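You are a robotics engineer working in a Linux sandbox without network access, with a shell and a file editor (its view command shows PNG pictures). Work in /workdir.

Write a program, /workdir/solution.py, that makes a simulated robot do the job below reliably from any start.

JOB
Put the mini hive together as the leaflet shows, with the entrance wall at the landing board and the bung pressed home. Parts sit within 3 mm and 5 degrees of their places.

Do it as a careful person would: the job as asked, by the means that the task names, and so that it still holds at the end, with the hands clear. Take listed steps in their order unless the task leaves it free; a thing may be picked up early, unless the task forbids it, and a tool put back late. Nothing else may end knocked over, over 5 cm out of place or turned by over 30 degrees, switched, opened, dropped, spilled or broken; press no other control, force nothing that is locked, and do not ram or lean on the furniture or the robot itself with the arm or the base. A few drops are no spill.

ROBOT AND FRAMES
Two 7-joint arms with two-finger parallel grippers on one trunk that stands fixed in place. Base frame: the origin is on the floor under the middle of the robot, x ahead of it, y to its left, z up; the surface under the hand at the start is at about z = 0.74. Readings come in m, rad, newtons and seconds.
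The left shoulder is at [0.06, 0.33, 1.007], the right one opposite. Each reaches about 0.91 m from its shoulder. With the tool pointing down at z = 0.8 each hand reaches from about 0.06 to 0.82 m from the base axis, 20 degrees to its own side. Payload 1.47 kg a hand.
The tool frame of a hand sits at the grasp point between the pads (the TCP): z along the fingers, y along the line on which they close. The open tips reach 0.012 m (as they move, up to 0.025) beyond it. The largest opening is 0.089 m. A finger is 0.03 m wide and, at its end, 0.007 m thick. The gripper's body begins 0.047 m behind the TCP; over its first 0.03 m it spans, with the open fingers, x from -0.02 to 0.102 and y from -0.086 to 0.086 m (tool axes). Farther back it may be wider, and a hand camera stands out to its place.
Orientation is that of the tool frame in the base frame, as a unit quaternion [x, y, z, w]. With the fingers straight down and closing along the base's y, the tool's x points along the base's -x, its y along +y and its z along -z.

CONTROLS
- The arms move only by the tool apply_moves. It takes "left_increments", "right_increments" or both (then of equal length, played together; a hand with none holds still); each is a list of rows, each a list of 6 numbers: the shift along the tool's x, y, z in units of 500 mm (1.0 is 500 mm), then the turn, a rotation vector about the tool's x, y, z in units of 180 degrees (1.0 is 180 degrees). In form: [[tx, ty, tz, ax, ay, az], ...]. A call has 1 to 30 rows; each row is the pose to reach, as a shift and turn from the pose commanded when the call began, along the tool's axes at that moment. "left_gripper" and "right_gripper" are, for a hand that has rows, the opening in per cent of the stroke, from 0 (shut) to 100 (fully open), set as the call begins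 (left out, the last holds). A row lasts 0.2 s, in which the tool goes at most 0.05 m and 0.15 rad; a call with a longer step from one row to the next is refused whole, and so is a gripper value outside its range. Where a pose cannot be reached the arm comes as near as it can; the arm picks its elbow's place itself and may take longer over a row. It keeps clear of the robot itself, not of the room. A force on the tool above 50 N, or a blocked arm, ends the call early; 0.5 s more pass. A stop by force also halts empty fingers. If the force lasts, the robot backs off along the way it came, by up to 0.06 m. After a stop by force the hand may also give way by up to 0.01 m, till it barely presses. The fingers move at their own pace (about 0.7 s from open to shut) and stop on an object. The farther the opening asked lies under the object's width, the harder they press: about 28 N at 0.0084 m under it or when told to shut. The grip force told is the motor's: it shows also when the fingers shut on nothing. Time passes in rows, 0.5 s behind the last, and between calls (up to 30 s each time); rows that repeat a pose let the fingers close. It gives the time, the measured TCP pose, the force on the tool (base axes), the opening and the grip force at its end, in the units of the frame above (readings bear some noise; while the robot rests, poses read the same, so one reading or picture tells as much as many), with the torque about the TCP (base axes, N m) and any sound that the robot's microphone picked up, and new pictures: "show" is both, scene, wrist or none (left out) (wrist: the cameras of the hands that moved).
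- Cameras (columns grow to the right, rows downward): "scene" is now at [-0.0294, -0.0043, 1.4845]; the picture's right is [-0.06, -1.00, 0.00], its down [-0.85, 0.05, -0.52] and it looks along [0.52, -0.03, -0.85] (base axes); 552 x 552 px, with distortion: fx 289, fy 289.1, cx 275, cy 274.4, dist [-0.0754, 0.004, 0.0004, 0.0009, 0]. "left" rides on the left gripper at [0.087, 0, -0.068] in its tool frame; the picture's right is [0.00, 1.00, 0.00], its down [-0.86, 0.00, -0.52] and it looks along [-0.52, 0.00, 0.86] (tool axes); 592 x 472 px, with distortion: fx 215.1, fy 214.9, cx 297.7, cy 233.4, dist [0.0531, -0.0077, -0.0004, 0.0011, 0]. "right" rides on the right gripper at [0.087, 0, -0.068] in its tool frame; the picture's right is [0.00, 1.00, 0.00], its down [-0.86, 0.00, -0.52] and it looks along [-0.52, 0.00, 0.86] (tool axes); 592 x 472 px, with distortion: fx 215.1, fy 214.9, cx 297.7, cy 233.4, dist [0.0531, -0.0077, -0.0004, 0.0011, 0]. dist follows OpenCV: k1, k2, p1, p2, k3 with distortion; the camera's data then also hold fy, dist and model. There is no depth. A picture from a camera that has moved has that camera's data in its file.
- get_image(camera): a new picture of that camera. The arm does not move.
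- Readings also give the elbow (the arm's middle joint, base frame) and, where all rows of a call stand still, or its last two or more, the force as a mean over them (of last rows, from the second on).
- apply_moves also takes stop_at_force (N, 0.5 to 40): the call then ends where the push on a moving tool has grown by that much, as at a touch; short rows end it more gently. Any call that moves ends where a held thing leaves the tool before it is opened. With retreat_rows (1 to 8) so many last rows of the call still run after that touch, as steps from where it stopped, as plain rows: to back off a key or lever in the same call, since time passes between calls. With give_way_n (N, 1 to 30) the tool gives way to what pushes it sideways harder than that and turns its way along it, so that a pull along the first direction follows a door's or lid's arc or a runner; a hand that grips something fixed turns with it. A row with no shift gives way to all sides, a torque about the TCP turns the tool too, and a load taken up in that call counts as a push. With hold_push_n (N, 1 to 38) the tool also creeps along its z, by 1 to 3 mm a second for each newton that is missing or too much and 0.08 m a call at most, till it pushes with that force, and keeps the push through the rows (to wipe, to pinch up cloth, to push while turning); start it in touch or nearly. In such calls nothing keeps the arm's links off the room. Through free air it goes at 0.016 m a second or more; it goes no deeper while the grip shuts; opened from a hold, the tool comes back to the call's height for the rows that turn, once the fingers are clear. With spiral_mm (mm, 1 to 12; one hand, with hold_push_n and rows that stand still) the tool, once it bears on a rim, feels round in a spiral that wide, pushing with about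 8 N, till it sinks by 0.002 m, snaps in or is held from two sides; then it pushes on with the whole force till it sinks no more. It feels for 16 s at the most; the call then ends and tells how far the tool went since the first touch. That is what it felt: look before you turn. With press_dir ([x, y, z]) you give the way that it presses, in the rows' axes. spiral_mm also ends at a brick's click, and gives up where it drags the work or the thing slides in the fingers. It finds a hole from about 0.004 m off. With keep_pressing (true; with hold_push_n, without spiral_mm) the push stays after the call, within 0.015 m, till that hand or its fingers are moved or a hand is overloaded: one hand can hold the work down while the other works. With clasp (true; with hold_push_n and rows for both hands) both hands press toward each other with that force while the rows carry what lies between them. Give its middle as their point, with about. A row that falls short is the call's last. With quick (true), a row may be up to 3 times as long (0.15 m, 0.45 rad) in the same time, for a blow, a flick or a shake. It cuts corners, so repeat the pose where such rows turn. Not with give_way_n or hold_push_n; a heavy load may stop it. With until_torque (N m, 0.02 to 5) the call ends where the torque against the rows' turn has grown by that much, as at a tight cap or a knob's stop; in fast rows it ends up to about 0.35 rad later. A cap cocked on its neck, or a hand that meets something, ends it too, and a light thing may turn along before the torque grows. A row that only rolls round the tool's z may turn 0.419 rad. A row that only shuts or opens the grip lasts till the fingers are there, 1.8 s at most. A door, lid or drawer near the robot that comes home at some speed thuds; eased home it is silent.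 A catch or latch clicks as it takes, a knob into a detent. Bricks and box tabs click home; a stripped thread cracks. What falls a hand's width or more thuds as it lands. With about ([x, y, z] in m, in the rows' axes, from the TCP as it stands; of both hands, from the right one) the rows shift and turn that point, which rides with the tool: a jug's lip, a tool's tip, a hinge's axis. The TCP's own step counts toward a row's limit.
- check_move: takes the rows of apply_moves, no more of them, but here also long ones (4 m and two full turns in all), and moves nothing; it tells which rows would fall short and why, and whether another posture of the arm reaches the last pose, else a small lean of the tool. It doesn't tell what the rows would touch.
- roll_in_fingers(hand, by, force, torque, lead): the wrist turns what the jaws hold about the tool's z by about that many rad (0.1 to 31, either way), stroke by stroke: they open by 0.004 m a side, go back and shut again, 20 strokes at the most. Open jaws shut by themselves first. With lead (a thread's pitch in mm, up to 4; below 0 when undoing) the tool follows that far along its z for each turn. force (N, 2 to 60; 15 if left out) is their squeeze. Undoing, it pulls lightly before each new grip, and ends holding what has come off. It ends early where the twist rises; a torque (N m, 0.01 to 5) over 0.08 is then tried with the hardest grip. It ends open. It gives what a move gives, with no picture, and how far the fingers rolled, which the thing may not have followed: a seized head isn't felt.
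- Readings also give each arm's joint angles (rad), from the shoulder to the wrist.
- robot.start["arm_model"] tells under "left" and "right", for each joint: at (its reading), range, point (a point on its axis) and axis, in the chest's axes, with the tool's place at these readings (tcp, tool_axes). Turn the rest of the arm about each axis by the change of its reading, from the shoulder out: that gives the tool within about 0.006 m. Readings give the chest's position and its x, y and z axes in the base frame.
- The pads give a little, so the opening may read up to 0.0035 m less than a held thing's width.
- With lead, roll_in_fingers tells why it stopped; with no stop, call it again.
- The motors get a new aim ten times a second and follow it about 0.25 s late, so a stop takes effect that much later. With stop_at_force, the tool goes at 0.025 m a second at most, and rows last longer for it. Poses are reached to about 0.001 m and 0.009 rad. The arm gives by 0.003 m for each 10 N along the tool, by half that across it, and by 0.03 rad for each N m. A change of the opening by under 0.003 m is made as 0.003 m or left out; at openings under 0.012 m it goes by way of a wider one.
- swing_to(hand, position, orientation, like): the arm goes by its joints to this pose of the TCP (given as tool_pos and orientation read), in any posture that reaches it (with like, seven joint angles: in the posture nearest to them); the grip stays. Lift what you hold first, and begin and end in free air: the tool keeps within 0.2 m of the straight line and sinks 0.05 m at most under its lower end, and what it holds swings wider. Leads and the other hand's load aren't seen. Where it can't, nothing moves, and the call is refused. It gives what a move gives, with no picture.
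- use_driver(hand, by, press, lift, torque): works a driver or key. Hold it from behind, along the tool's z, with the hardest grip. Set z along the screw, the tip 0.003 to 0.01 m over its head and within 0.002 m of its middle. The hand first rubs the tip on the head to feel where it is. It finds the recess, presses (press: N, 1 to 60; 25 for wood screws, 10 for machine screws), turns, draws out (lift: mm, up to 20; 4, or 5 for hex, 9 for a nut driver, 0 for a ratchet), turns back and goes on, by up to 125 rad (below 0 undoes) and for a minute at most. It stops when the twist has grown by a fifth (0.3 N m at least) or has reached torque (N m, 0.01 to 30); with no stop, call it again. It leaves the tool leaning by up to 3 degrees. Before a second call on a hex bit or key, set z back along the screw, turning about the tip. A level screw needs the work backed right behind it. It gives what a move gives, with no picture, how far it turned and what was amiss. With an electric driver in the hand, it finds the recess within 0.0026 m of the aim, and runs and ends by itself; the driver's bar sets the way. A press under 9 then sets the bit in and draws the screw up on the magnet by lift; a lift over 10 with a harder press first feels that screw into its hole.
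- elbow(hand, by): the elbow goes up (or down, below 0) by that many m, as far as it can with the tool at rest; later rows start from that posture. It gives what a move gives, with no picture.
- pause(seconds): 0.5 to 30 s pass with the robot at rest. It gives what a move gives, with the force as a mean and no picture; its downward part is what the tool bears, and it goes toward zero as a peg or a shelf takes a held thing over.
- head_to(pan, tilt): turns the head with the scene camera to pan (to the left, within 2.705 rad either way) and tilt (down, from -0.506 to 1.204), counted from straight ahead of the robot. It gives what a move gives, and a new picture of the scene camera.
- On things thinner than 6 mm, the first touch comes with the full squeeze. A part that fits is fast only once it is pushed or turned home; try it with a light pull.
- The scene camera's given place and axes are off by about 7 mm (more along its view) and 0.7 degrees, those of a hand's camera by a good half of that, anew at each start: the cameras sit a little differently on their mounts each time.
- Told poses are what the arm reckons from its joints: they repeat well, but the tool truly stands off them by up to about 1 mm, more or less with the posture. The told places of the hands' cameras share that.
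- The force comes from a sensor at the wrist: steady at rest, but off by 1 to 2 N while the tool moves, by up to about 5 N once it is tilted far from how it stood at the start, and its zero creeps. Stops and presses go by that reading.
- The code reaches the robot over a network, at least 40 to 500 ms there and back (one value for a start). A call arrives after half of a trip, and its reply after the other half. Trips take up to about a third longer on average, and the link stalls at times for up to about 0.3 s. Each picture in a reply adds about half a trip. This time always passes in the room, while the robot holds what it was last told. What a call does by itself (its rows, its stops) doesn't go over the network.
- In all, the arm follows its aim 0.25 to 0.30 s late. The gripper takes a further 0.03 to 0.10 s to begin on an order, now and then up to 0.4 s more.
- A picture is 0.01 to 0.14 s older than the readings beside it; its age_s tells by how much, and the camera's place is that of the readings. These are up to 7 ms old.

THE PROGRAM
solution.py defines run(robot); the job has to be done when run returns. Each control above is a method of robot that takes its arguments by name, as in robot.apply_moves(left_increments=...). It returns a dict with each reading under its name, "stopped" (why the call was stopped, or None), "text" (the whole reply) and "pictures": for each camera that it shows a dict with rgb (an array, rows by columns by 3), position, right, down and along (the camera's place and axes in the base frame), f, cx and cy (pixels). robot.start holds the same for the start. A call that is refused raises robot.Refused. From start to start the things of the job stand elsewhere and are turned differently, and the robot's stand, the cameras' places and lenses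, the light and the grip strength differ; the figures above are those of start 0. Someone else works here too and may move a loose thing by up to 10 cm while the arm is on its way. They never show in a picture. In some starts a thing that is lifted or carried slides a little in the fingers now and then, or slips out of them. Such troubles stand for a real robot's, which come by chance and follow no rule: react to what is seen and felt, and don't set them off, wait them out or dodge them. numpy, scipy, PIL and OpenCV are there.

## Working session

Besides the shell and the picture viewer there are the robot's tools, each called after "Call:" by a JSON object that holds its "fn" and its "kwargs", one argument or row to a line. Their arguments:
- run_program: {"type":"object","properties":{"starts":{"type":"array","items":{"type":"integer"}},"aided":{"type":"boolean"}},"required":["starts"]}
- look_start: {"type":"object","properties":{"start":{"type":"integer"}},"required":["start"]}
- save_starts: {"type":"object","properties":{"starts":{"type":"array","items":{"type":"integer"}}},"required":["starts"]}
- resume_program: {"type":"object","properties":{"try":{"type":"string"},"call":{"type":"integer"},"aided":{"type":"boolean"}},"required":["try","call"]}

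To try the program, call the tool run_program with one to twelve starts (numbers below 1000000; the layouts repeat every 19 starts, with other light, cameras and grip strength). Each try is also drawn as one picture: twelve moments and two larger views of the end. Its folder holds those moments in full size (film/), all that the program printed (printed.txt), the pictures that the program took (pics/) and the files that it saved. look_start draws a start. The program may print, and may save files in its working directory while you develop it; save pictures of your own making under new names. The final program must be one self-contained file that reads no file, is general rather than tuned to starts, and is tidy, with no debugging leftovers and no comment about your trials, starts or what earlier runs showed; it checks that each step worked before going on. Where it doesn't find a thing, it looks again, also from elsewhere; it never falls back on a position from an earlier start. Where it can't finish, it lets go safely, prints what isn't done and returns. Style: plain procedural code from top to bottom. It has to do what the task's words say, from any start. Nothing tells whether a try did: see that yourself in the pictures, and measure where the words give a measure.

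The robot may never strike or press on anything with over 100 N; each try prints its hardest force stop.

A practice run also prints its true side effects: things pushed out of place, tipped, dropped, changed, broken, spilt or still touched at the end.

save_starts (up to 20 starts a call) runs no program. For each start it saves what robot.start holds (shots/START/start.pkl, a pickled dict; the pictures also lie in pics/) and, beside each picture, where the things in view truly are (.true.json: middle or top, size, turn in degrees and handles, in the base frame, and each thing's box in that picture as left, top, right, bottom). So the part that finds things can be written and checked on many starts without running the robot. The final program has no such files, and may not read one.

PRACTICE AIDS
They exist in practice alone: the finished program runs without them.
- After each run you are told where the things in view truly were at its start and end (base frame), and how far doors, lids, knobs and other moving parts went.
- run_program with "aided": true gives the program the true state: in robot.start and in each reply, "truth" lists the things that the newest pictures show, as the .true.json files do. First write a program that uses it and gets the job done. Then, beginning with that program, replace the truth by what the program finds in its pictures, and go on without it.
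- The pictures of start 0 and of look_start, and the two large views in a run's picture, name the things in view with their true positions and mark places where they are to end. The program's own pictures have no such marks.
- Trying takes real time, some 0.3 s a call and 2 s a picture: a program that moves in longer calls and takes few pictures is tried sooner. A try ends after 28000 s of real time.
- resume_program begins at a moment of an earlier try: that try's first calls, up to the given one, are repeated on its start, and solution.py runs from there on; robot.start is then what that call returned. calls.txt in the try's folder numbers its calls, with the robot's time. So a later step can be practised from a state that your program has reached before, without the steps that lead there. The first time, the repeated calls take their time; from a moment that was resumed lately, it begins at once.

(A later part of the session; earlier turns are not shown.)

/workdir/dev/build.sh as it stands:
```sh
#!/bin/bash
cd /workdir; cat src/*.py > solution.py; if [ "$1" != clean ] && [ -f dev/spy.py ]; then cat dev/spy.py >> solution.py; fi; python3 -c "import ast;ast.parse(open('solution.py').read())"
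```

```bash
cd /workdir; dev/build.sh; awk 'length>135' src/*.py; cat dev/spy.py; cat dev/brief.py; cat dev/acc.py; cat dev/ctrue.py
```

```text
# ======== DEV ONLY ========
import pickle as _pk, time as _tm, os as _os, traceback as _tb
_L = open("log.txt", "w"); _S = {"calls": 0, "job": None, "truth": None, "t": 0, "depth": 0}; _REC = []
def _log(*a): print("%4d %5.0f" % (_S["calls"], _S["t"]), *a, file=_L, flush=True)
def _tw(a, b):
    t = twist_between(a, b); return "[%.1f %.1f %.1f | %.2f %.2f %.2f]" % (*(t[:3] / MM), *(t[3:] / DEG))
class _Spy:
    def __init__(s, r): s._r = r; s.start = r.start; s.Refused = r.Refused
    def __getattr__(s, k):
        f = getattr(s._r, k)
        def g(**kw):
            _S["calls"] += 1
            try: r = f(**kw)
            except s.Refused as e: _log("   STOP refused", k, str(e)[:200]); raise
            _S["t"] = r.get("t", _S["t"])
            if r.get("truth"): _S["truth"] = r["truth"]
            if k == "swing_to": _log("   swing", kw["hand"])
            if r.get("stopped") and "as much as was asked" not in r["stopped"]: _log("   STOP", k, r["stopped"])
            for ln in r.get("text", "").split("\n"):
                if any(w in ln for w in ("sound", "heard", "reach", "click", "thud", "slid", "slip")): _log("   TEXT", ln[:200])
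            return r
        return g
def _wrap(name, after):
    f = globals()[name]
    def g(*a, **k):
        pre = after(None, None, *a, **k) if getattr(after, "pre", 0) else None
        r = f(*a, **k); after(r, pre or {}, *a, **k); return r
    globals()[name] = g
_fit, _search, _look, _run = fit, search, look, run
def look(job, camera):
    v = _look(job, camera); v["call"] = _S["calls"]; _S["job"] = job; return v
def _rec(world, views, names):
    _REC.append({"poses": {n: t["pose"].copy() for n, t in world["things"].items()}, "mount": dict(world["mount"]), "names": list(names), "truth": _S["truth"], "plan": _S.get("plan"),
                 "views": [{k: v.get(k) for k in ("call", "camera", "own", "blockers", "told")} for v in views]})
def fit(world, views, doubts, *a, **k):
    b = {n: world["things"][n]["pose"] for n in doubts}; r = _fit(world, views, doubts, *a, **k)
    if not _S["depth"]:
        _rec(world, views, doubts)
        for n in doubts: _log("   fit#%d" % (len(_REC) - 1), n, "q%.2f n%d" % r[n], _tw(b[n], world["things"][n]["pose"]))
        for v, _ in k.get("drifts", ()): _log("   own", _tw(np.eye(4), v["own"]))
    return r
def search(world, views, name, *a, **k):
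    t = _tm.time(); _S["depth"] += 1; r = _search(world, views, name, *a, **k); _S["depth"] -= 1; _rec(world, views, [name]); p = world["things"][name]["pose"]
    _log("   search#%d" % (len(_REC) - 1), name, "q%.2f n%d" % r, (p[:3, 3] * 1e3).round(1), "yaw %.1f tilt %.1f" % (np.degrees(np.arctan2(p[1, 0], p[0, 0])), np.degrees(np.arccos(min(1, p[2, 2])))), "%.1fs" % (_tm.time() - t))
    return r
def _a_lower(r, pre, job, hand, goal, step, force):
    rd = job["reading"]; _log("   lower", "TOUCH" if r else "free", "left %.1f" % ((tool_of(job, hand)[2, 3] - goal[2, 3]) / MM), "step %.0f" % (step / MM), "F", rd[hand + "_wrist_force"], "M", rd[hand + "_moment"])
_wrap("feel", _a_lower)
def _a_fing(r, pre, job, hand, o):
    if o < 0.088: _log("   fingers %.1f -> %.1f" % (o / MM, opening_of(job, hand) / MM), "F", job["reading"][hand + "_wrist_force"])
_wrap("set_fingers", _a_fing)
def _a_plan(r, pre, job, name, hand):
    if r is None: return _log("PLAN", name, hand, None)
    T = job["world"]["things"][name]["pose"] @ r["first"]
    _log("PLAN", name, r["hand"], "cost %.1f lean %.0f" % (r["cost"], np.degrees(np.arccos(np.clip(-T[2, 2], -1, 1)))), "x", T[:3, 0].round(1), "tcp", (r["tool"][:3, 3] / MM).round())
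_wrap("plan_setting_in", _a_plan)
def _a_stand(r, pre, job, name, hand, tries=0):
    _a_plan(r, pre, job, name, hand)
    if r: _log("STAND w%.0f gape %.0f slant %.0f room %.1f" % (r["width"] / MM, r["gape"] / MM, np.degrees(np.arcsin(abs(r["first"][:3, 2] @ r["tool"][:3, 1]))), r["room"] / MM), _tw(job["world"]["things"]["board"]["pose"], r["goal"]), "lean %.0f" % np.degrees(np.arccos(np.clip(-(r["goal"] @ r["tool"])[2, 2], -1, 1))))
_wrap("plan_standing_up", _a_stand)
def _quiet(fname, label):
    f = globals()[fname]
    def g(world, views, *a, **k):
        name = a[0] if a else "cork bung"
        t = _tm.time(); _S["depth"] += 1; r = f(world, views, *a, **k); _S["depth"] -= 1; _rec(world, views, [name]); p = world["things"][name]["pose"]
        sh = world["things"][name]["shape"]; c = placed(p, (sh["low"] + sh["high"]) / 2)
        tr = [x for x in (_S["truth"] or []) if isinstance(x, dict) and "centre" in x]
        near = min(tr, key=lambda x: np.linalg.norm(c - x["centre"]), default=None)
        _log("   %s#%d" % (label, len(_REC) - 1), name, "q%.2f n%d" % r, (c * 1e3).round(1), "yaw %.1f tilt %.1f" % (np.degrees(np.arctan2(p[1, 0], p[0, 0])), np.degrees(np.arccos(np.clip(p[2, 2], -1, 1)))), "%.1fs" % (_tm.time() - t),
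             *(("TRUE", near["name"], ((c - near["centre"]) * 1e3).round(1), near.get("tilt")) if near else ()))
        return r
    globals()[fname] = g
_quiet("search_tumbled", "TUMBLED"); _quiet("find_bung_tilt", "bungtilt")
def _a_sight(r, pre, job, name, plan):
    if "_t" not in plan: plan["_t"] = pre["t"]
    _log("   off seat", _tw(seat_near(job["world"], name, plan["goal"]) if plan["to hive"] else plan["goal"], job["world"]["things"][name]["pose"]), "" if pre["t"] is plan["tool"] else "SLID " + _tw(pre["t"], plan["tool"]))
_a_sight0 = _a_sight
def _a_sight(r, pre, job, name, plan):
    if pre is None: _S["plan"] = {"grip": plan["tool"].copy(), "tool": tool_of(job, plan["hand"])}
    return {"t": plan["tool"]} if pre is None else _a_sight0(r, pre, job, name, plan)
_a_sight.pre = 1
def _a_watch(r, pre, job, hand):
    if _S.get("w") != (hand, job["post"][hand]): _log("WATCH", hand, job["post"][hand], _tw(job["world"]["things"]["hive floor"]["pose"], job["aim"][hand] @ shift(*CAMERA_SPOT)), np.round(job["reading"][hand + "_joint angles"], 1))
    _S["w"] = (hand, job["post"][hand])
_wrap("watch", _a_watch)
_M = Mishap
class Mishap(_M):
    def __init__(s, *a): _M.__init__(s, *a); _log("MISHAP", *a)
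_wrap("sight", _a_sight)
def _a_home(r, pre, job, name, *a):
    p = job["world"]["things"][name]["pose"]; s = seat_near(job["world"], name, p)
    if name == "cork bung": c = job["world"]["things"]["crown board"]["pose"]; _log("   crown after press", _tw(seat_near(job["world"], "crown board", c), c))
    _log("HOME" if r and not apart(s, p, 2.5, 3) else "NOT HOME", name, _tw(s, p))
_wrap("seen_on_hive", _a_home)
def _a_survey(r, pre, job):
    for c in HANDS: _log("mount", c, _tw(np.eye(4), job["world"]["mount"][c]))
    _log("board", _tw(np.eye(4), job["world"]["things"]["board"]["pose"]))
_wrap("survey", _a_survey)
_install, _survey = install, survey
_STATE = None
#STATE#
def install(job, name):
    if _STATE and name in _STATE["done"] and name not in job["done"]: return True
    if _STATE and "lost" in _STATE:
        part = job["world"]["things"][name]; rested = part["pose"]; part["pose"] = shift(*_STATE.pop("lost")); job["aim"] = {h: tool_of(job, h) for h in HANDS}; job["post"] = dict.fromkeys(HANDS, "working")
        find_again(job, name, rested); _S["first"] = list(PARTS).index(name)
    _stop = _STATE and list(PARTS).index(name) - _S.get("first", 0) >= _STATE.get("only", 99)
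    st = {k: v for k, v in job.items() if k not in ("robot", "reading", "world")}
    st["poses"] = {n: t["pose"] for n, t in job["world"]["things"].items()}; st["mount"] = job["world"]["mount"]; st["call"] = _S["calls"]
    st["start"] = {k: v for k, v in job["robot"].start.items() if k not in ("pictures", "truth")}
    _pk.dump(st, open("state_%d.pkl" % list(PARTS).index(name), "wb")); _log("==== STATE", list(PARTS).index(name), name)
    if _stop: raise Mishap("enough")
    return _install(job, name)
_DROP = {}
#DROP#
_take, _grasp = lift, grasp
def grasp(job, name, plan): _S["name"] = name; _grasp(job, name, plan)
def lift(job, plan):
    _take(job, plan); name = _S["name"]
    rng = _S.setdefault("rng", np.random.default_rng(int(abs(job["robot"].start["left_tool_pos"][0]) * 1e4) + _DROP.get("seed", 0)))
    if rng.random() >= _DROP.pop(name, 0): return
    hand = plan["hand"]; here = job["aim"][hand]; to = at_height(plan["goal"] @ plan["tool"], plan["lift"])
    if rng.random() < 0.5:
        down = rng.uniform(0.0, 0.3) * carry_height(name); glide(job, hand, raised(here, -down)); how = "lift -%.0f" % (down / MM)
    else:
        d = rng.uniform(0.01, 0.1); glide(job, hand, between(here[None], to[None], min(1, d / np.linalg.norm((to - here)[:3, 3])))[0]); how = "traverse %.0f" % (d / MM)
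    set_fingers(job, hand, plan["width"] + 0.002); job["robot"].pause(seconds=1.0); set_fingers(job, hand, plan["width"] + 0.006)
    raise Mishap("DROPPED %s %s" % (name, how))
if "skip" in _DROP:
    _inst2 = install
    def install(job, name):
        try: return _inst2(job, name)
        except _M as e:
            _log("GAVE UP", name, e)
            if name in ("entrance wall", "plain long wall", "crown board"): raise
def survey(job):
    if not _STATE: return _survey(job)
    job["world"]["things"] = {n: {"shape": SHAPES[PARTS[n][0] if n in PARTS else n], "pose": p} for n, p in _STATE["poses"].items()}
    job["world"]["mount"] = _STATE["mount"]; job["aim"] = _STATE["aim"]; job["post"] = _STATE["post"]; _S["calls"] = _STATE["call"]
def run(robot):
    spy = _Spy(robot)
    if _STATE: spy.start = {**_STATE["start"], **robot.start}
    t = _tm.time()
    try: _run(spy)
    finally:
        _log("real %.0f s, cpu %.0f s" % (_tm.time() - t, _tm.process_time())); _pk.dump(_REC, open("rec.pkl", "wb"))
import sys,re,glob
for d in sorted(sum((glob.glob(f'/workdir/runs/{a}*') for a in sys.argv[1:]),[])):
    L=open(d+'/log.txt').read().split('\n'); out=[]; cur=None
    for l in L:
        b=l[11:].strip()
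        if b.startswith('==== STATE'): cur={'n':b.split()[2],'tr':-1,'x':[],'p':''}; out.append(cur); continue
        if cur is None:
            if b.startswith(('MISHAP','STOP')): print('   ',b)
            continue
        if b.startswith('PLAN'):
            m=re.search(r'(left|right) cost ([\d.]+) lean (\d+)',b); cur['p']+=(m[1][0].upper()+m[3]) if m else '-'
        if b.startswith('off seat'): cur['tr']+=1
        if 'SLID' in b: cur['x'].append(b[b.index('SLID'):])
        if b.startswith(('MISHAP','STOP','NOT HOME')): cur['x'].append(b[:90])
        if b.startswith('TEXT'): cur['x'].append('reach' if 'reach' in b else b[5:40])
    print(d.split('/')[-1],L[-2][:60])
    print('   ',' '.join('%s:%s%s%s'%(c['n'],c['p'],'' if c['tr']==1 else 'x%d'%c['tr'],'' if not c['x'] else '{'+'; '.join(dict.fromkeys(c['x']))+'}') for c in out))
# true errors of installed parts against the true hive floor (aided runs; truth is rounded to 1 mm)
import sys,glob,pickle,collections
import numpy as np
np.set_printoptions(precision=1,suppress=True,linewidth=170)
S={'entrance wall':[(-58,0,74.5)],'plain long wall':[(58,0,74.5)],'short wall':[(0,92,74.5),(0,-92,74.5)],'entrance gate':[(-79.1,0,42)],'wax frame':[(0,y,77) for y in (64,32,0,-32)],'frame feeder':[(0,-64,77)],'crown board':[(0,0,138)],'cork bung':[(0,0,138)],'hive roof':[(0,0,156.5)]}
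E=collections.defaultdict(list)
for d in sorted(sum((glob.glob(f'/workdir/runs/{a}*') for a in sys.argv[1:]),[])):
    R=pickle.load(open(d+'/rec.pkl','rb')); last={}; hive=None
    for r in R:
        T=r['truth'] or []
        for t in T:
            if t['name']=='hive floor': hive=np.array(t['centre'])*1e3+(19.1,0,-63.5); hy=t['yaw']
        for t in T:
            if t['name'] in S and hive is not None:
                for k,s in enumerate(S[t['name']]):
                    e=np.array(t['centre'])*1e3-hive-s
                    if np.linalg.norm(e)<12: last[t['name'],k]=np.r_[e,(t['yaw']-hy+90)%180-90,t.get('tilt',0)]
    for (n,k),e in last.items(): E[n].append(e)
    print(d.split('/')[-1],len(last),' '.join('%s%s'%(n.split()[-1],last[n,0][:3]) for n in ('crown board','cork bung','hive roof') if (n,0) in last),'worst %.1f'%max(np.linalg.norm(e[:3]) for e in last.values()))
for n,v in E.items():
    v=np.array(v); print('%-16s'%n,len(v),'mean',v.mean(0),'sd',v.std(0),'max',abs(v).max(0))
import sys,glob,pickle,numpy as np
for d in sorted(sum((glob.glob(f'/workdir/runs/{a}*') for a in sys.argv[1:]),[])):
    out=[]
    for r in pickle.load(open(d+'/rec.pkl','rb')):
        T={t['name']:t for t in r['truth'] or []}
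        if 'crown board' in T and 'hive floor' in T and T['crown board']['centre'][2]>0.88:
            e=tuple(float(v) for v in ((np.array(T['crown board']['centre'])-T['hive floor']['centre'])*1e3-(19.1,0,74.5)).round(1))
            if not out or out[-1]!=e: out.append(e)
    print(d[-12:],out)
```

Call:
{"fn": "run_program", "kwargs": {
  "starts": [131,132,133,134,135,136,137,138,139,140,141,142],
  "aided": true
}}

```text
start 131: the program ran to its end; ended at 662 s after 461 calls; force stops 0; side effects: none; picture: runs/040_start131/film.png
truly, at the start (base frame, m): entrance wall middle [0.524, 0.085, 0.802], turned -90.0 degrees; short wall middle [0.56, 0.263, 0.802], turned -90.0 degrees; plain long wall middle [0.596, 0.085, 0.802], turned 90.0 degrees; short wall middle [0.56, 0.211, 0.802], turned -90.0 degrees; wax frame middle [0.375, 0.255, 0.797], turned -90.0 degrees; wax frame middle [0.375, 0.199, 0.797], turned -90.0 degrees; wax frame middle [0.375, 0.143, 0.797], turned -90.0 degrees; wax frame middle [0.375, 0.087, 0.797], turned -90.0 degrees; frame feeder middle [0.375, 0.031, 0.797], turned -90.0 degrees; entrance gate middle [0.345, -0.11, 0.77], turned -90.0 degrees; crown board middle [0.373, -0.44, 0.761], turned -90.0 degrees; hive roof middle [0.56, -0.44, 0.791], turned -90.0 degrees; cork bung middle [0.376, -0.25, 0.759], turned 149.0 degrees; hive floor middle [0.521, -0.15, 0.813], turned -90.0 degrees; mini hive work board middle [0.47, -0.15, 0.753], turned -90.0 degrees; little blue t-shirt middle [0.786, 0.233, 0.775], its own corners (two of the hem, then the upper outer ends) [[0.711, 0.234, 0.742], [0.777, 0.24, 0.741], [0.839, 0.141, 0.741], [0.728, 0.315, 0.741]], the middle of its top edge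 [0.876, 0.21, 0.742], 21% lying open
truly, at the end (base frame, m): entrance wall middle [0.483, -0.15, 0.824], turned -90.0 degrees; short wall middle [0.541, -0.057, 0.824], turned -90.0 degrees; short wall middle [0.541, -0.242, 0.824], turned -90.0 degrees; entrance gate middle [0.461, -0.151, 0.792], turned -90.0 degrees; hive roof middle [0.54, -0.149, 0.906], turned -90.0 degrees
Starting over: the crown board is not where it was.
The hive is built.

start 132: the program ran to its end; ended at 686 s after 430 calls; force stops 0; side effects: none; picture: runs/040_start132/film.png
truly, at the start (base frame, m): entrance wall middle [0.624, 0.135, 0.802], turned -90.0 degrees; short wall middle [0.66, 0.313, 0.802], turned -90.0 degrees; plain long wall middle [0.696, 0.135, 0.802], turned 90.0 degrees; short wall middle [0.66, 0.261, 0.802], turned -90.0 degrees; wax frame middle [0.475, 0.305, 0.797], turned -90.0 degrees; wax frame middle [0.475, 0.249, 0.797], turned -90.0 degrees; wax frame middle [0.475, 0.193, 0.797], turned -90.0 degrees; wax frame middle [0.475, 0.137, 0.797], turned -90.0 degrees; frame feeder middle [0.475, 0.081, 0.797], turned -90.0 degrees; entrance gate middle [0.445, -0.06, 0.77], turned -90.0 degrees; crown board middle [0.473, -0.39, 0.761], turned -90.0 degrees; hive roof middle [0.66, -0.39, 0.791], turned -90.0 degrees; cork bung middle [0.396, -0.172, 0.759], turned -172.0 degrees; mini hive work board middle [0.57, -0.1, 0.753], turned -90.0 degrees; hive floor middle [0.621, -0.1, 0.813], turned -90.0 degrees
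truly, at the end (base frame, m): entrance wall middle [0.583, -0.099, 0.824], turned -90.0 degrees; short wall middle [0.64, -0.007, 0.824], turned -90.0 degrees; short wall middle [0.641, -0.191, 0.824], turned -90.0 degrees; entrance gate middle [0.562, -0.1, 0.792], turned -90.0 degrees; hive roof middle [0.64, -0.099, 0.906], turned -90.0 degrees
The hive is built.

start 133: the program ran to its end; ended at 794 s after 500 calls; force stops 0; side effects: none; picture: runs/040_start133/film.png
truly, at the start (base frame, m): entrance wall middle [0.474, 0.185, 0.802], turned -90.0 degrees; short wall middle [0.51, 0.363, 0.802], turned -90.0 degrees; plain long wall middle [0.546, 0.185, 0.802], turned 90.0 degrees; short wall middle [0.51, 0.311, 0.802], turned -90.0 degrees; wax frame middle [0.325, 0.355, 0.797], turned -90.0 degrees; wax frame middle [0.325, 0.299, 0.797], turned -90.0 degrees; wax frame middle [0.325, 0.243, 0.797], turned -90.0 degrees; wax frame middle [0.325, 0.187, 0.797], turned -90.0 degrees; frame feeder middle [0.325, 0.131, 0.797], turned -90.0 degrees; entrance gate middle [0.295, -0.01, 0.77], turned -90.0 degrees; crown board middle [0.295, -0.324, 0.761], turned 95.0 degrees; hive roof middle [0.51, -0.34, 0.791], turned -90.0 degrees; cork bung middle [0.233, -0.179, 0.756], turned 111.0 degrees; hive floor middle [0.471, -0.05, 0.813], turned -90.0 degrees; mini hive work board middle [0.42, -0.05, 0.753], turned -90.0 degrees; little blue t-shirt middle [0.736, 0.333, 0.775], its own corners (two of the hem, then the upper outer ends) [[0.661, 0.334, 0.742], [0.727, 0.34, 0.741], [0.789, 0.241, 0.741], [0.678, 0.415, 0.741]], the middle of its top edge [0.826, 0.31, 0.742], 21% lying open
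truly, at the end (base frame, m): entrance wall middle [0.433, -0.049, 0.824], turned -90.0 degrees; short wall middle [0.491, 0.042, 0.824], turned -90.0 degrees; short wall middle [0.491, -0.141, 0.824], turned -90.0 degrees; entrance gate middle [0.411, -0.05, 0.792], turned -90.0 degrees; hive roof middle [0.491, -0.05, 0.906], turned -90.0 degrees
Starting over: the left arm falls short of its goal.
The hive is built.

start 134: the program ran to its end; ended at 746 s after 494 calls; force stops 0; side effects: none; picture: runs/040_start134/film.png
truly, at the start (base frame, m): entrance wall middle [0.474, 0.035, 0.802], turned -90.0 degrees; short wall middle [0.51, 0.213, 0.802], turned -90.0 degrees; plain long wall middle [0.546, 0.035, 0.802], turned 90.0 degrees; short wall middle [0.51, 0.161, 0.802], turned -90.0 degrees; wax frame middle [0.325, 0.205, 0.797], turned -90.0 degrees; wax frame middle [0.325, 0.149, 0.797], turned -90.0 degrees; wax frame middle [0.325, 0.093, 0.797], turned -90.0 degrees; wax frame middle [0.325, 0.037, 0.797], turned -90.0 degrees; frame feeder middle [0.325, -0.019, 0.797], turned -90.0 degrees; entrance gate middle [0.295, -0.16, 0.77], turned -90.0 degrees; crown board middle [0.323, -0.49, 0.761], turned -90.0 degrees; hive roof middle [0.51, -0.49, 0.791], turned -90.0 degrees; cork bung middle [0.269, -0.287, 0.759], turned 142.0 degrees; hive floor middle [0.471, -0.2, 0.813], turned -90.0 degrees; mini hive work board middle [0.42, -0.2, 0.753], turned -90.0 degrees
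truly, at the end (base frame, m): entrance wall middle [0.433, -0.2, 0.824], turned -90.0 degrees; short wall middle [0.49, -0.107, 0.824], turned -90.0 degrees; short wall middle [0.492, -0.291, 0.824], turned -90.0 degrees; entrance gate middle [0.411, -0.201, 0.792], turned -90.0 degrees; hive roof middle [0.491, -0.201, 0.906], turned -90.0 degrees
The hive is built.

start 135: the program ran to its end; ended at 756 s after 463 calls; force stops 0; side effects: none; picture: runs/040_start135/film.png
truly, at the start (base frame, m): entrance wall middle [0.524, 0.185, 0.802], turned -90.0 degrees; short wall middle [0.56, 0.363, 0.802], turned -90.0 degrees; plain long wall middle [0.596, 0.185, 0.802], turned 90.0 degrees; short wall middle [0.56, 0.311, 0.802], turned -90.0 degrees; wax frame middle [0.375, 0.355, 0.797], turned -90.0 degrees; wax frame middle [0.375, 0.299, 0.797], turned -90.0 degrees; wax frame middle [0.375, 0.243, 0.797], turned -90.0 degrees; wax frame middle [0.375, 0.187, 0.797], turned -90.0 degrees; frame feeder middle [0.375, 0.131, 0.797], turned -90.0 degrees; entrance gate middle [0.345, -0.01, 0.77], turned -90.0 degrees; crown board middle [0.373, -0.34, 0.761], turned -90.0 degrees; hive roof middle [0.56, -0.34, 0.791], turned -90.0 degrees; cork bung middle [0.307, -0.168, 0.759], turned -53.0 degrees; hive floor middle [0.521, -0.05, 0.813], turned -90.0 degrees; mini hive work board middle [0.47, -0.05, 0.753], turned -90.0 degrees
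truly, at the end (base frame, m): entrance wall middle [0.483, -0.05, 0.824], turned -90.0 degrees; short wall middle [0.541, 0.042, 0.824], turned -90.0 degrees; short wall middle [0.541, -0.142, 0.824], turned -90.0 degrees; entrance gate middle [0.461, -0.051, 0.792], turned -90.0 degrees; hive roof middle [0.54, -0.051, 0.906], turned -90.0 degrees
The hive is built.

start 136: the program ran to its end; ended at 726 s after 434 calls; force stops 0; side effects: none; picture: runs/040_start136/film.png
truly, at the start (base frame, m): entrance wall middle [0.474, 0.035, 0.802], turned -90.0 degrees; short wall middle [0.51, 0.213, 0.802], turned -90.0 degrees; plain long wall middle [0.546, 0.035, 0.802], turned 90.0 degrees; short wall middle [0.51, 0.161, 0.802], turned -90.0 degrees; wax frame middle [0.325, 0.205, 0.797], turned -90.0 degrees; wax frame middle [0.325, 0.149, 0.797], turned -90.0 degrees; wax frame middle [0.325, 0.093, 0.797], turned -90.0 degrees; wax frame middle [0.325, 0.037, 0.797], turned -90.0 degrees; frame feeder middle [0.325, -0.019, 0.797], turned -90.0 degrees; entrance gate middle [0.295, -0.16, 0.77], turned -90.0 degrees; crown board middle [0.323, -0.49, 0.761], turned -90.0 degrees; hive roof middle [0.51, -0.49, 0.791], turned -90.0 degrees; cork bung middle [0.331, -0.301, 0.759], turned -108.0 degrees; hive floor middle [0.471, -0.2, 0.813], turned -90.0 degrees; mini hive work board middle [0.42, -0.2, 0.753], turned -90.0 degrees; mini hive leaflet middle [0.774, -0.431, 0.873], turned -97.0 degrees
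truly, at the end (base frame, m): entrance wall middle [0.433, -0.2, 0.824], turned -90.0 degrees; short wall middle [0.49, -0.108, 0.824], turned -90.0 degrees; entrance gate middle [0.411, -0.201, 0.792], turned -90.0 degrees; hive roof middle [0.491, -0.2, 0.906], turned -90.0 degrees
The hive is built.

start 137: the program ran to its end; ended at 815 s after 500 calls; force stops 0; side effects: none; picture: runs/040_start137/film.png
truly, at the start (base frame, m): entrance wall middle [0.624, 0.085, 0.802], turned -90.0 degrees; short wall middle [0.66, 0.263, 0.802], turned -90.0 degrees; plain long wall middle [0.696, 0.085, 0.802], turned 90.0 degrees; short wall middle [0.66, 0.211, 0.802], turned -90.0 degrees; wax frame middle [0.475, 0.255, 0.797], turned -90.0 degrees; wax frame middle [0.475, 0.199, 0.797], turned -90.0 degrees; wax frame middle [0.475, 0.143, 0.797], turned -90.0 degrees; wax frame middle [0.475, 0.087, 0.797], turned -90.0 degrees; frame feeder middle [0.475, 0.031, 0.797], turned -90.0 degrees; entrance gate middle [0.445, -0.11, 0.77], turned -90.0 degrees; crown board middle [0.473, -0.44, 0.761], turned -90.0 degrees; hive roof middle [0.66, -0.44, 0.791], turned -90.0 degrees; cork bung middle [0.475, -0.246, 0.759], turned -152.0 degrees; mini hive work board middle [0.57, -0.15, 0.753], turned -90.0 degrees; hive floor middle [0.621, -0.15, 0.813], turned -90.0 degrees
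truly, at the end (base frame, m): entrance wall middle [0.582, -0.149, 0.824], turned -90.0 degrees; short wall middle [0.64, -0.058, 0.824], turned -90.0 degrees; short wall middle [0.64, -0.241, 0.824], turned -90.0 degrees; entrance gate middle [0.561, -0.15, 0.792], turned -90.0 degrees; hive roof middle [0.639, -0.148, 0.906], turned -90.0 degrees
Starting over: the crown board is not where it was.
The hive is built.

start 138: the program ran to its end; ended at 640 s after 312 calls; force stops 0; side effects: mini hive end1 on the floor; picture: runs/040_start138/film.png
truly, at the start (base frame, m): entrance wall middle [0.624, 0.135, 0.802], turned -90.0 degrees; short wall middle [0.66, 0.313, 0.802], turned -90.0 degrees; plain long wall middle [0.696, 0.135, 0.802], turned 90.0 degrees; short wall middle [0.66, 0.261, 0.802], turned -90.0 degrees; wax frame middle [0.475, 0.305, 0.797], turned -90.0 degrees; wax frame middle [0.475, 0.249, 0.797], turned -90.0 degrees; wax frame middle [0.475, 0.193, 0.797], turned -90.0 degrees; wax frame middle [0.475, 0.137, 0.797], turned -90.0 degrees; frame feeder middle [0.475, 0.081, 0.797], turned -90.0 degrees; entrance gate middle [0.445, -0.06, 0.77], turned -90.0 degrees; crown board middle [0.473, -0.39, 0.761], turned -90.0 degrees; hive roof middle [0.66, -0.39, 0.791], turned -90.0 degrees; cork bung middle [0.399, -0.201, 0.759], turned -39.0 degrees; mini hive work board middle [0.57, -0.1, 0.753], turned -90.0 degrees; hive floor middle [0.621, -0.1, 0.813], turned -90.0 degrees
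truly, at the end (base frame, m): entrance wall middle [0.583, -0.1, 0.824], turned -90.0 degrees; short wall middle [0.619, 0.617, 0.005], turned -124.0 degrees; plain long wall middle [0.698, -0.1, 0.824], turned 90.0 degrees; short wall middle [0.64, -0.191, 0.824], turned 90.0 degrees; wax frame middle [0.475, 0.305, 0.797], turned -90.0 degrees; wax frame middle [0.475, 0.249, 0.797], turned -90.0 degrees; wax frame middle [0.475, 0.193, 0.797], turned -90.0 degrees; wax frame middle [0.475, 0.137, 0.797], turned -90.0 degrees; frame feeder middle [0.475, 0.081, 0.797], turned -90.0 degrees; entrance gate middle [0.445, -0.06, 0.77], turned -90.0 degrees; crown board middle [0.473, -0.39, 0.761], turned -90.0 degrees; hive roof middle [0.66, -0.39, 0.791], turned -90.0 degrees; cork bung middle [0.399, -0.201, 0.759], turned -39.0 degrees
Starting over: the left hand was stopped in row 5 (left hand): the held thing left the tool; the commanded pose is now the measured one.
Starting over: the first short wall does not touch the board.
Starting over: the second short wall is not where it was.
Starting over: the left hand was stopped in row 5 (left hand): the held thing left the tool; the commanded pose is now the measured one.
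Stopped: the second short wall is out of reach. Not put in: second short wall, entrance gate, first wax frame, second wax frame, third wax frame, fourth wax frame, frame feeder, crown board, cork bung, hive roof.

start 139: the program ran to its end; ended at 745 s after 451 calls; force stops 0; side effects: none; picture: runs/040_start139/film.png
truly, at the start (base frame, m): entrance wall middle [0.474, 0.035, 0.802], turned -90.0 degrees; short wall middle [0.51, 0.213, 0.802], turned -90.0 degrees; plain long wall middle [0.546, 0.035, 0.802], turned 90.0 degrees; short wall middle [0.51, 0.161, 0.802], turned -90.0 degrees; wax frame middle [0.325, 0.205, 0.797], turned -90.0 degrees; wax frame middle [0.325, 0.149, 0.797], turned -90.0 degrees; wax frame middle [0.325, 0.093, 0.797], turned -90.0 degrees; wax frame middle [0.325, 0.037, 0.797], turned -90.0 degrees; frame feeder middle [0.325, -0.019, 0.797], turned -90.0 degrees; entrance gate middle [0.295, -0.16, 0.77], turned -90.0 degrees; crown board middle [0.334, -0.525, 0.761], turned 90.0 degrees; hive roof middle [0.51, -0.49, 0.791], turned -90.0 degrees; cork bung middle [0.288, -0.343, 0.759], turned 55.0 degrees; hive floor middle [0.471, -0.2, 0.813], turned -90.0 degrees; mini hive work board middle [0.42, -0.2, 0.753], turned -90.0 degrees; little blue t-shirt middle [0.736, 0.183, 0.775], its own corners (two of the hem, then the upper outer ends) [[0.661, 0.185, 0.742], [0.727, 0.19, 0.741], [0.789, 0.092, 0.741], [0.678, 0.265, 0.741]], the middle of its top edge [0.826, 0.16, 0.742], 21% lying open
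truly, at the end (base frame, m): entrance wall middle [0.433, -0.199, 0.824], turned -90.0 degrees; short wall middle [0.491, -0.107, 0.824], turned -90.0 degrees; short wall middle [0.491, -0.291, 0.824], turned -90.0 degrees; entrance gate middle [0.412, -0.2, 0.792], turned -90.0 degrees; hive roof middle [0.491, -0.199, 0.906], turned -90.0 degrees
The hive is built.

start 140: the program ran to its end; ended at 831 s after 443 calls; force stops 0; side effects: none; picture: runs/040_start140/film.png
truly, at the start (base frame, m): entrance wall middle [0.574, 0.035, 0.802], turned -90.0 degrees; short wall middle [0.61, 0.213, 0.802], turned -90.0 degrees; plain long wall middle [0.646, 0.035, 0.802], turned 90.0 degrees; short wall middle [0.61, 0.161, 0.802], turned -90.0 degrees; wax frame middle [0.425, 0.205, 0.797], turned -90.0 degrees; wax frame middle [0.425, 0.149, 0.797], turned -90.0 degrees; wax frame middle [0.425, 0.093, 0.797], turned -90.0 degrees; wax frame middle [0.425, 0.037, 0.797], turned -90.0 degrees; frame feeder middle [0.425, -0.019, 0.797], turned -90.0 degrees; entrance gate middle [0.395, -0.16, 0.77], turned -90.0 degrees; crown board middle [0.423, -0.49, 0.761], turned -90.0 degrees; hive roof middle [0.61, -0.49, 0.791], turned -90.0 degrees; cork bung middle [0.322, -0.264, 0.749], turned -20.0 degrees; hive floor middle [0.571, -0.2, 0.813], turned -90.0 degrees; mini hive work board middle [0.52, -0.2, 0.753], turned -90.0 degrees; mini hive leaflet middle [0.88, -0.436, 0.873], turned -100.0 degrees
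truly, at the end (base frame, m): entrance wall middle [0.533, -0.199, 0.824], turned -90.0 degrees; short wall middle [0.59, -0.108, 0.824], turned -90.0 degrees; short wall middle [0.59, -0.291, 0.824], turned -90.0 degrees; entrance gate middle [0.512, -0.2, 0.792], turned -90.0 degrees; hive roof middle [0.591, -0.2, 0.906], turned -90.0 degrees
The hive is built.

start 141: the program ran to its end; ended at 837 s after 453 calls; force stops 0; side effects: none; picture: runs/040_start141/film.png
truly, at the start (base frame, m): entrance wall middle [0.524, 0.085, 0.802], turned -90.0 degrees; short wall middle [0.56, 0.263, 0.802], turned -90.0 degrees; plain long wall middle [0.596, 0.085, 0.802], turned 90.0 degrees; short wall middle [0.56, 0.211, 0.802], turned -90.0 degrees; wax frame middle [0.375, 0.255, 0.797], turned -90.0 degrees; wax frame middle [0.375, 0.199, 0.797], turned -90.0 degrees; wax frame middle [0.375, 0.143, 0.797], turned -90.0 degrees; wax frame middle [0.375, 0.087, 0.797], turned -90.0 degrees; frame feeder middle [0.375, 0.031, 0.797], turned -90.0 degrees; entrance gate middle [0.345, -0.11, 0.77], turned -90.0 degrees; crown board middle [0.373, -0.44, 0.761], turned -90.0 degrees; hive roof middle [0.56, -0.44, 0.791], turned -90.0 degrees; cork bung middle [0.39, -0.283, 0.759], turned -47.0 degrees; hive floor middle [0.521, -0.15, 0.813], turned -90.0 degrees; mini hive work board middle [0.47, -0.15, 0.753], turned -90.0 degrees
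truly, at the end (base frame, m): entrance wall middle [0.483, -0.15, 0.824], turned -90.0 degrees; short wall middle [0.54, -0.058, 0.824], turned -90.0 degrees; short wall middle [0.541, -0.241, 0.824], turned -90.0 degrees; entrance gate middle [0.461, -0.15, 0.792], turned -90.0 degrees; hive roof middle [0.54, -0.149, 0.906], turned -90.0 degrees
The hive is built.

start 142: the program ran to its end; ended at 590 s after 406 calls; force stops 0; side effects: none; picture: runs/040_start142/film.png
truly, at the start (base frame, m): entrance wall middle [0.524, 0.035, 0.802], turned -90.0 degrees; short wall middle [0.56, 0.213, 0.802], turned -90.0 degrees; plain long wall middle [0.596, 0.035, 0.802], turned 90.0 degrees; short wall middle [0.56, 0.161, 0.802], turned -90.0 degrees; wax frame middle [0.375, 0.205, 0.797], turned -90.0 degrees; wax frame middle [0.375, 0.149, 0.797], turned -90.0 degrees; wax frame middle [0.375, 0.093, 0.797], turned -90.0 degrees; wax frame middle [0.375, 0.037, 0.797], turned -90.0 degrees; frame feeder middle [0.375, -0.019, 0.797], turned -90.0 degrees; entrance gate middle [0.345, -0.16, 0.77], turned -90.0 degrees; crown board middle [0.373, -0.49, 0.761], turned -90.0 degrees; hive roof middle [0.56, -0.49, 0.791], turned -90.0 degrees; cork bung middle [0.276, -0.277, 0.751], turned -173.0 degrees; hive floor middle [0.521, -0.2, 0.813], turned -90.0 degrees; mini hive work board middle [0.47, -0.2, 0.753], turned -90.0 degrees; little blue t-shirt middle [0.786, 0.183, 0.775], its own corners (two of the hem, then the upper outer ends) [[0.711, 0.185, 0.742], [0.777, 0.19, 0.741], [0.839, 0.092, 0.741], [0.728, 0.266, 0.741]], the middle of its top edge [0.876, 0.16, 0.742], 21% lying open
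truly, at the end (base frame, m): entrance wall middle [0.483, -0.198, 0.824], turned -90.0 degrees; short wall middle [0.541, -0.107, 0.824], turned -90.0 degrees; short wall middle [0.541, -0.291, 0.824], turned -90.0 degrees; entrance gate middle [0.462, -0.199, 0.792], turned -90.0 degrees; hive roof middle [0.541, -0.198, 0.906], turned -90.0 degrees
The hive is built.
```

```bash
cd /workdir; cp dev/solution_028_clean.py solution.py; rm -rf dev/src_040; cp -r src dev/src_040; python3 dev/brief.py 040; python3 dev/acc.py 040; python3 dev/ctrue.py 040
```

```text
040_start131  461   662 real 987 s, cpu 66 s
    0:L0 1:L24 2:L34 3:L0 4:L22x2 5:L0 6:L12 7:L12 8:L24 9:L24 10:R0R0{MISHAP the crown board is not where it was} 11:R0{heard: snap} 12:R0
040_start132  430   685 real 1015 s, cpu 64 s
    0:L12 1:L43 2:L34 3:L12 4:L22 5:L12 6:L12 7:L24 8:L24 9:L34 10:R0 11:R0{heard: snap} 12:R0
040_start133  500   794 real 1146 s, cpu 85 s
    0:L0 1:L0 2:L0 3:L0 4:L22x2 5:L12 6:L12 7:L12 8:L0 9:L0 10:R12 11:R0L28R0L28R2L12{reach; MISHAP the left arm falls short of its goal; heard: snap} 10:R0x-1 12:R0
040_start134  494   746 real 1102 s, cpu 67 s
    0:L0 1:L24 2:L43 3:L0 4:L22 5:L0 6:L12 7:L12 8:L24x2 9:L34 10:R0 11:R14{heard: snap} 10:R0x-1 12:R0L12x3
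040_start135  463   756 real 1095 s, cpu 65 s
    0:L0 1:L12 2:L12 3:L12 4:L22 5:L0 6:L0 7:L0 8:L0 9:L12 10:R0L0 11:R0{heard: snap} 12:R0
040_start136  434   726 real 1101 s, cpu 64 s
    0:L0 1:L24 2:L43 3:L0 4:L22 5:L0 6:L12 7:L12 8:L24x2 9:L34 10:R0 11:R0{heard: snap} 12:R0
040_start137  500   815 real 1178 s, cpu 71 s
    0:L24 1:L43R43 2:L51R43 3:L12 4:L22x2 5:L24 6:L24 7:L24 8:L34 9:L43x2 10:R0R0{MISHAP the crown board is not where it was} 11:R0{heard: snap} 12:R0
040_start138  312   640 real 963 s, cpu 161 s
    0:L12 1:L43 2:L34---R0R49L34L41L63R52x13{STOP apply_moves stopped in row 5 (left hand): the held thing left the tool; the commanded; heard: thud; MISHAP the left hand was stopped in row 5 (left hand): the held thing left the tool; the c; SLID [0.8 -0.1 -10.4 | 2.08 9.95 -0.16]; MISHAP the first short wall does not touch the board} 3:L12L14-----x-1{MISHAP the second short wall is not where it was; STOP apply_moves stopped in row 5 (left hand): the held thing left the tool; the commanded; MISHAP the left hand was stopped in row 5 (left hand): the held thing left the tool; the c; heard: thud; MISHAP the second short wall is out of reach}
040_start139  451   745 real 1109 s, cpu 65 s
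    0:L0 1:L24 2:L43 3:L0x2 4:L22 5:L0 6:L12 7:L12 8:L24 9:L24 10:R0 11:R14{heard: snap} 12:R0
040_start140  443   830 real 1184 s, cpu 65 s
    0:L24 1:L43 2:L51R24 3:L12 4:L22 5:L12 6:L24 7:L34 8:L34 9:L43R0 10:R0 11:R14{heard: snap} 12:R0
040_start141  453   836 real 1189 s, cpu 64 s
    0:L0x4 1:L24 2:L34 3:L0 4:L22 5:L0 6:L12 7:L12 8:L24 9:L24 10:R0 11:R0{heard: snap} 12:R0
040_start142  406   590 real 907 s, cpu 63 s
    0:L12 1:L34 2:L43 3:L12 4:L22 5:L12 6:L12 7:L24 8:L34 9:L43 10:R0 11:R28{heard: snap} 12:R0
040_start131 13 board[0.9 1.  0.5] bung[0.9 1.  0.5] roof[-0.1  1.   0. ] worst 1.4
040_start132 13 board[0.9 1.  0.5] bung[0.9 1.  0.5] roof[-0.1  0.   0. ] worst 1.5
040_start133 13 board[-0.1 -1.   0.5] bung[-0.1 -1.   0.5] roof[-0.1  0.   0. ] worst 2.1
040_start134 13 board[-0.1  1.   0.5] bung[-0.1  1.   0.5] roof[ 0.9 -1.   0. ] worst 2.1
040_start135 13 board[-0.1  0.   0.5] bung[-0.1  0.   0.5] roof[-0.1  0.   0. ] worst 2.2
040_start136 13 board[0.9 1.  0.5] bung[0.9 1.  0.5] roof[0.9 0.  0. ] worst 2.0
040_start137 13 board[0.9 1.  0.5] bung[0.9 1.  0.5] roof[-1.1  2.   0. ] worst 2.3
040_start138 3  worst 1.0
040_start139 13 board[0.9 1.  0.5] bung[0.9 1.  0.5] roof[-0.1  1.   0. ] worst 2.3
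040_start140 13 board[ 0.9 -1.   0.5] bung[ 0.9 -1.   0.5] roof[-0.1  0.   0. ] worst 2.1
040_start141 13 board[0.9 1.  0.5] bung[0.9 1.  0.5] roof[-0.1  1.   0. ] worst 1.4
040_start142 13 board[ 0.9 -1.   0.5] bung[ 0.9 -1.   0.5] roof[-0.1  1.   0. ] worst 1.4
entrance wall    12 mean [0.5 0.5 0.  0.  0. ] sd [0.5 0.5 0.  0.  0. ] max [0.9 1.  0.  0.  0. ]
plain long wall  12 mean [-0.1  0.9  0.   0.   0. ] sd [0.  0.3 0.  0.  0. ] max [0.1 1.  0.  0.  0. ]
short wall       23 mean [0.2 0.5 0.  0.  7.8] sd [ 0.7  0.5  0.   0.  36.7] max [  1.9   1.    0.    0.  180. ]
entrance gate    11 mean [-0.  -0.4  0.5  0.   0. ] sd [0.4 0.5 0.  0.  0. ] max [1.  1.  0.5 0.  0. ]
wax frame        44 mean [-0.1  1.1  0.5  0.1  0. ] sd [0.5 0.6 0.  0.3 0. ] max [1.1 2.  0.5 1.  0. ]
frame feeder     11 mean [0.5 0.2 0.5 0.2 0. ] sd [0.8 0.4 0.  0.4 0. ] max [1.9 1.  0.5 1.  0. ]
crown board      11 mean [0.6 0.4 0.5 0.2 0. ] sd [0.4 0.9 0.  0.4 0. ] max [0.9 1.  0.5 1.  0. ]
cork bung        11 mean [0.6 0.4 0.5 5.9 0. ] sd [ 0.4  0.9  0.  59.8  0. ] max [ 0.9  1.   0.5 82.   0. ]
hive roof        11 mean [-0.   0.5  0.   0.   0. ] sd [0.5 0.8 0.  0.  0. ] max [1.1 2.  0.  0.  0. ]
040_start131 [(1.9, 0.0, 22.5), (1.9, 0.0, 6.5), (-0.1, 0.0, 0.5), (0.9, 1.0, 0.5)]
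040_start132 [(-0.1, 1.0, 21.5), (0.9, 1.0, 6.5), (0.9, 0.0, 0.5), (0.9, 1.0, 0.5)]
040_start133 [(-0.1, -1.0, 20.5), (-0.1, -1.0, 6.5), (-0.1, -1.0, 0.5), (-1.1, -2.0, 0.5), (-0.1, -1.0, 0.5)]
040_start134 [(-0.1, -1.0, 21.5), (-0.1, -1.0, 7.5), (-1.1, -1.0, 0.5), (-2.1, -1.0, 0.5), (-0.1, 1.0, 0.5)]
040_start135 [(1.9, 0.0, 20.5), (1.9, 1.0, 6.5), (1.9, 1.0, 0.5), (-0.1, -1.0, 0.5), (-0.1, 0.0, 0.5)]
040_start136 [(-1.1, -1.0, 19.5), (-1.1, 1.0, 6.5), (-1.1, 1.0, 0.5), (0.9, 1.0, 0.5)]
040_start137 [(-0.1, 1.0, 20.5), (-1.1, 1.0, 6.5), (0.9, 0.0, 0.5), (0.9, 1.0, 0.5)]
040_start138 []
040_start139 [(1.9, 2.0, 20.5), (0.9, 1.0, 5.5), (0.9, 1.0, 0.5)]
040_start140 [(0.9, -1.0, 22.5), (-0.1, 0.0, 7.5), (-0.1, 0.0, 0.5), (0.9, -1.0, 0.5)]
040_start141 [(0.9, 0.0, 21.5), (0.9, 2.0, 7.5), (0.9, 1.0, 0.5)]
040_start142 [(-0.1, -1.0, 21.5), (0.9, -1.0, 6.5), (-0.1, 0.0, 0.5), (0.9, -1.0, 0.5)]
```

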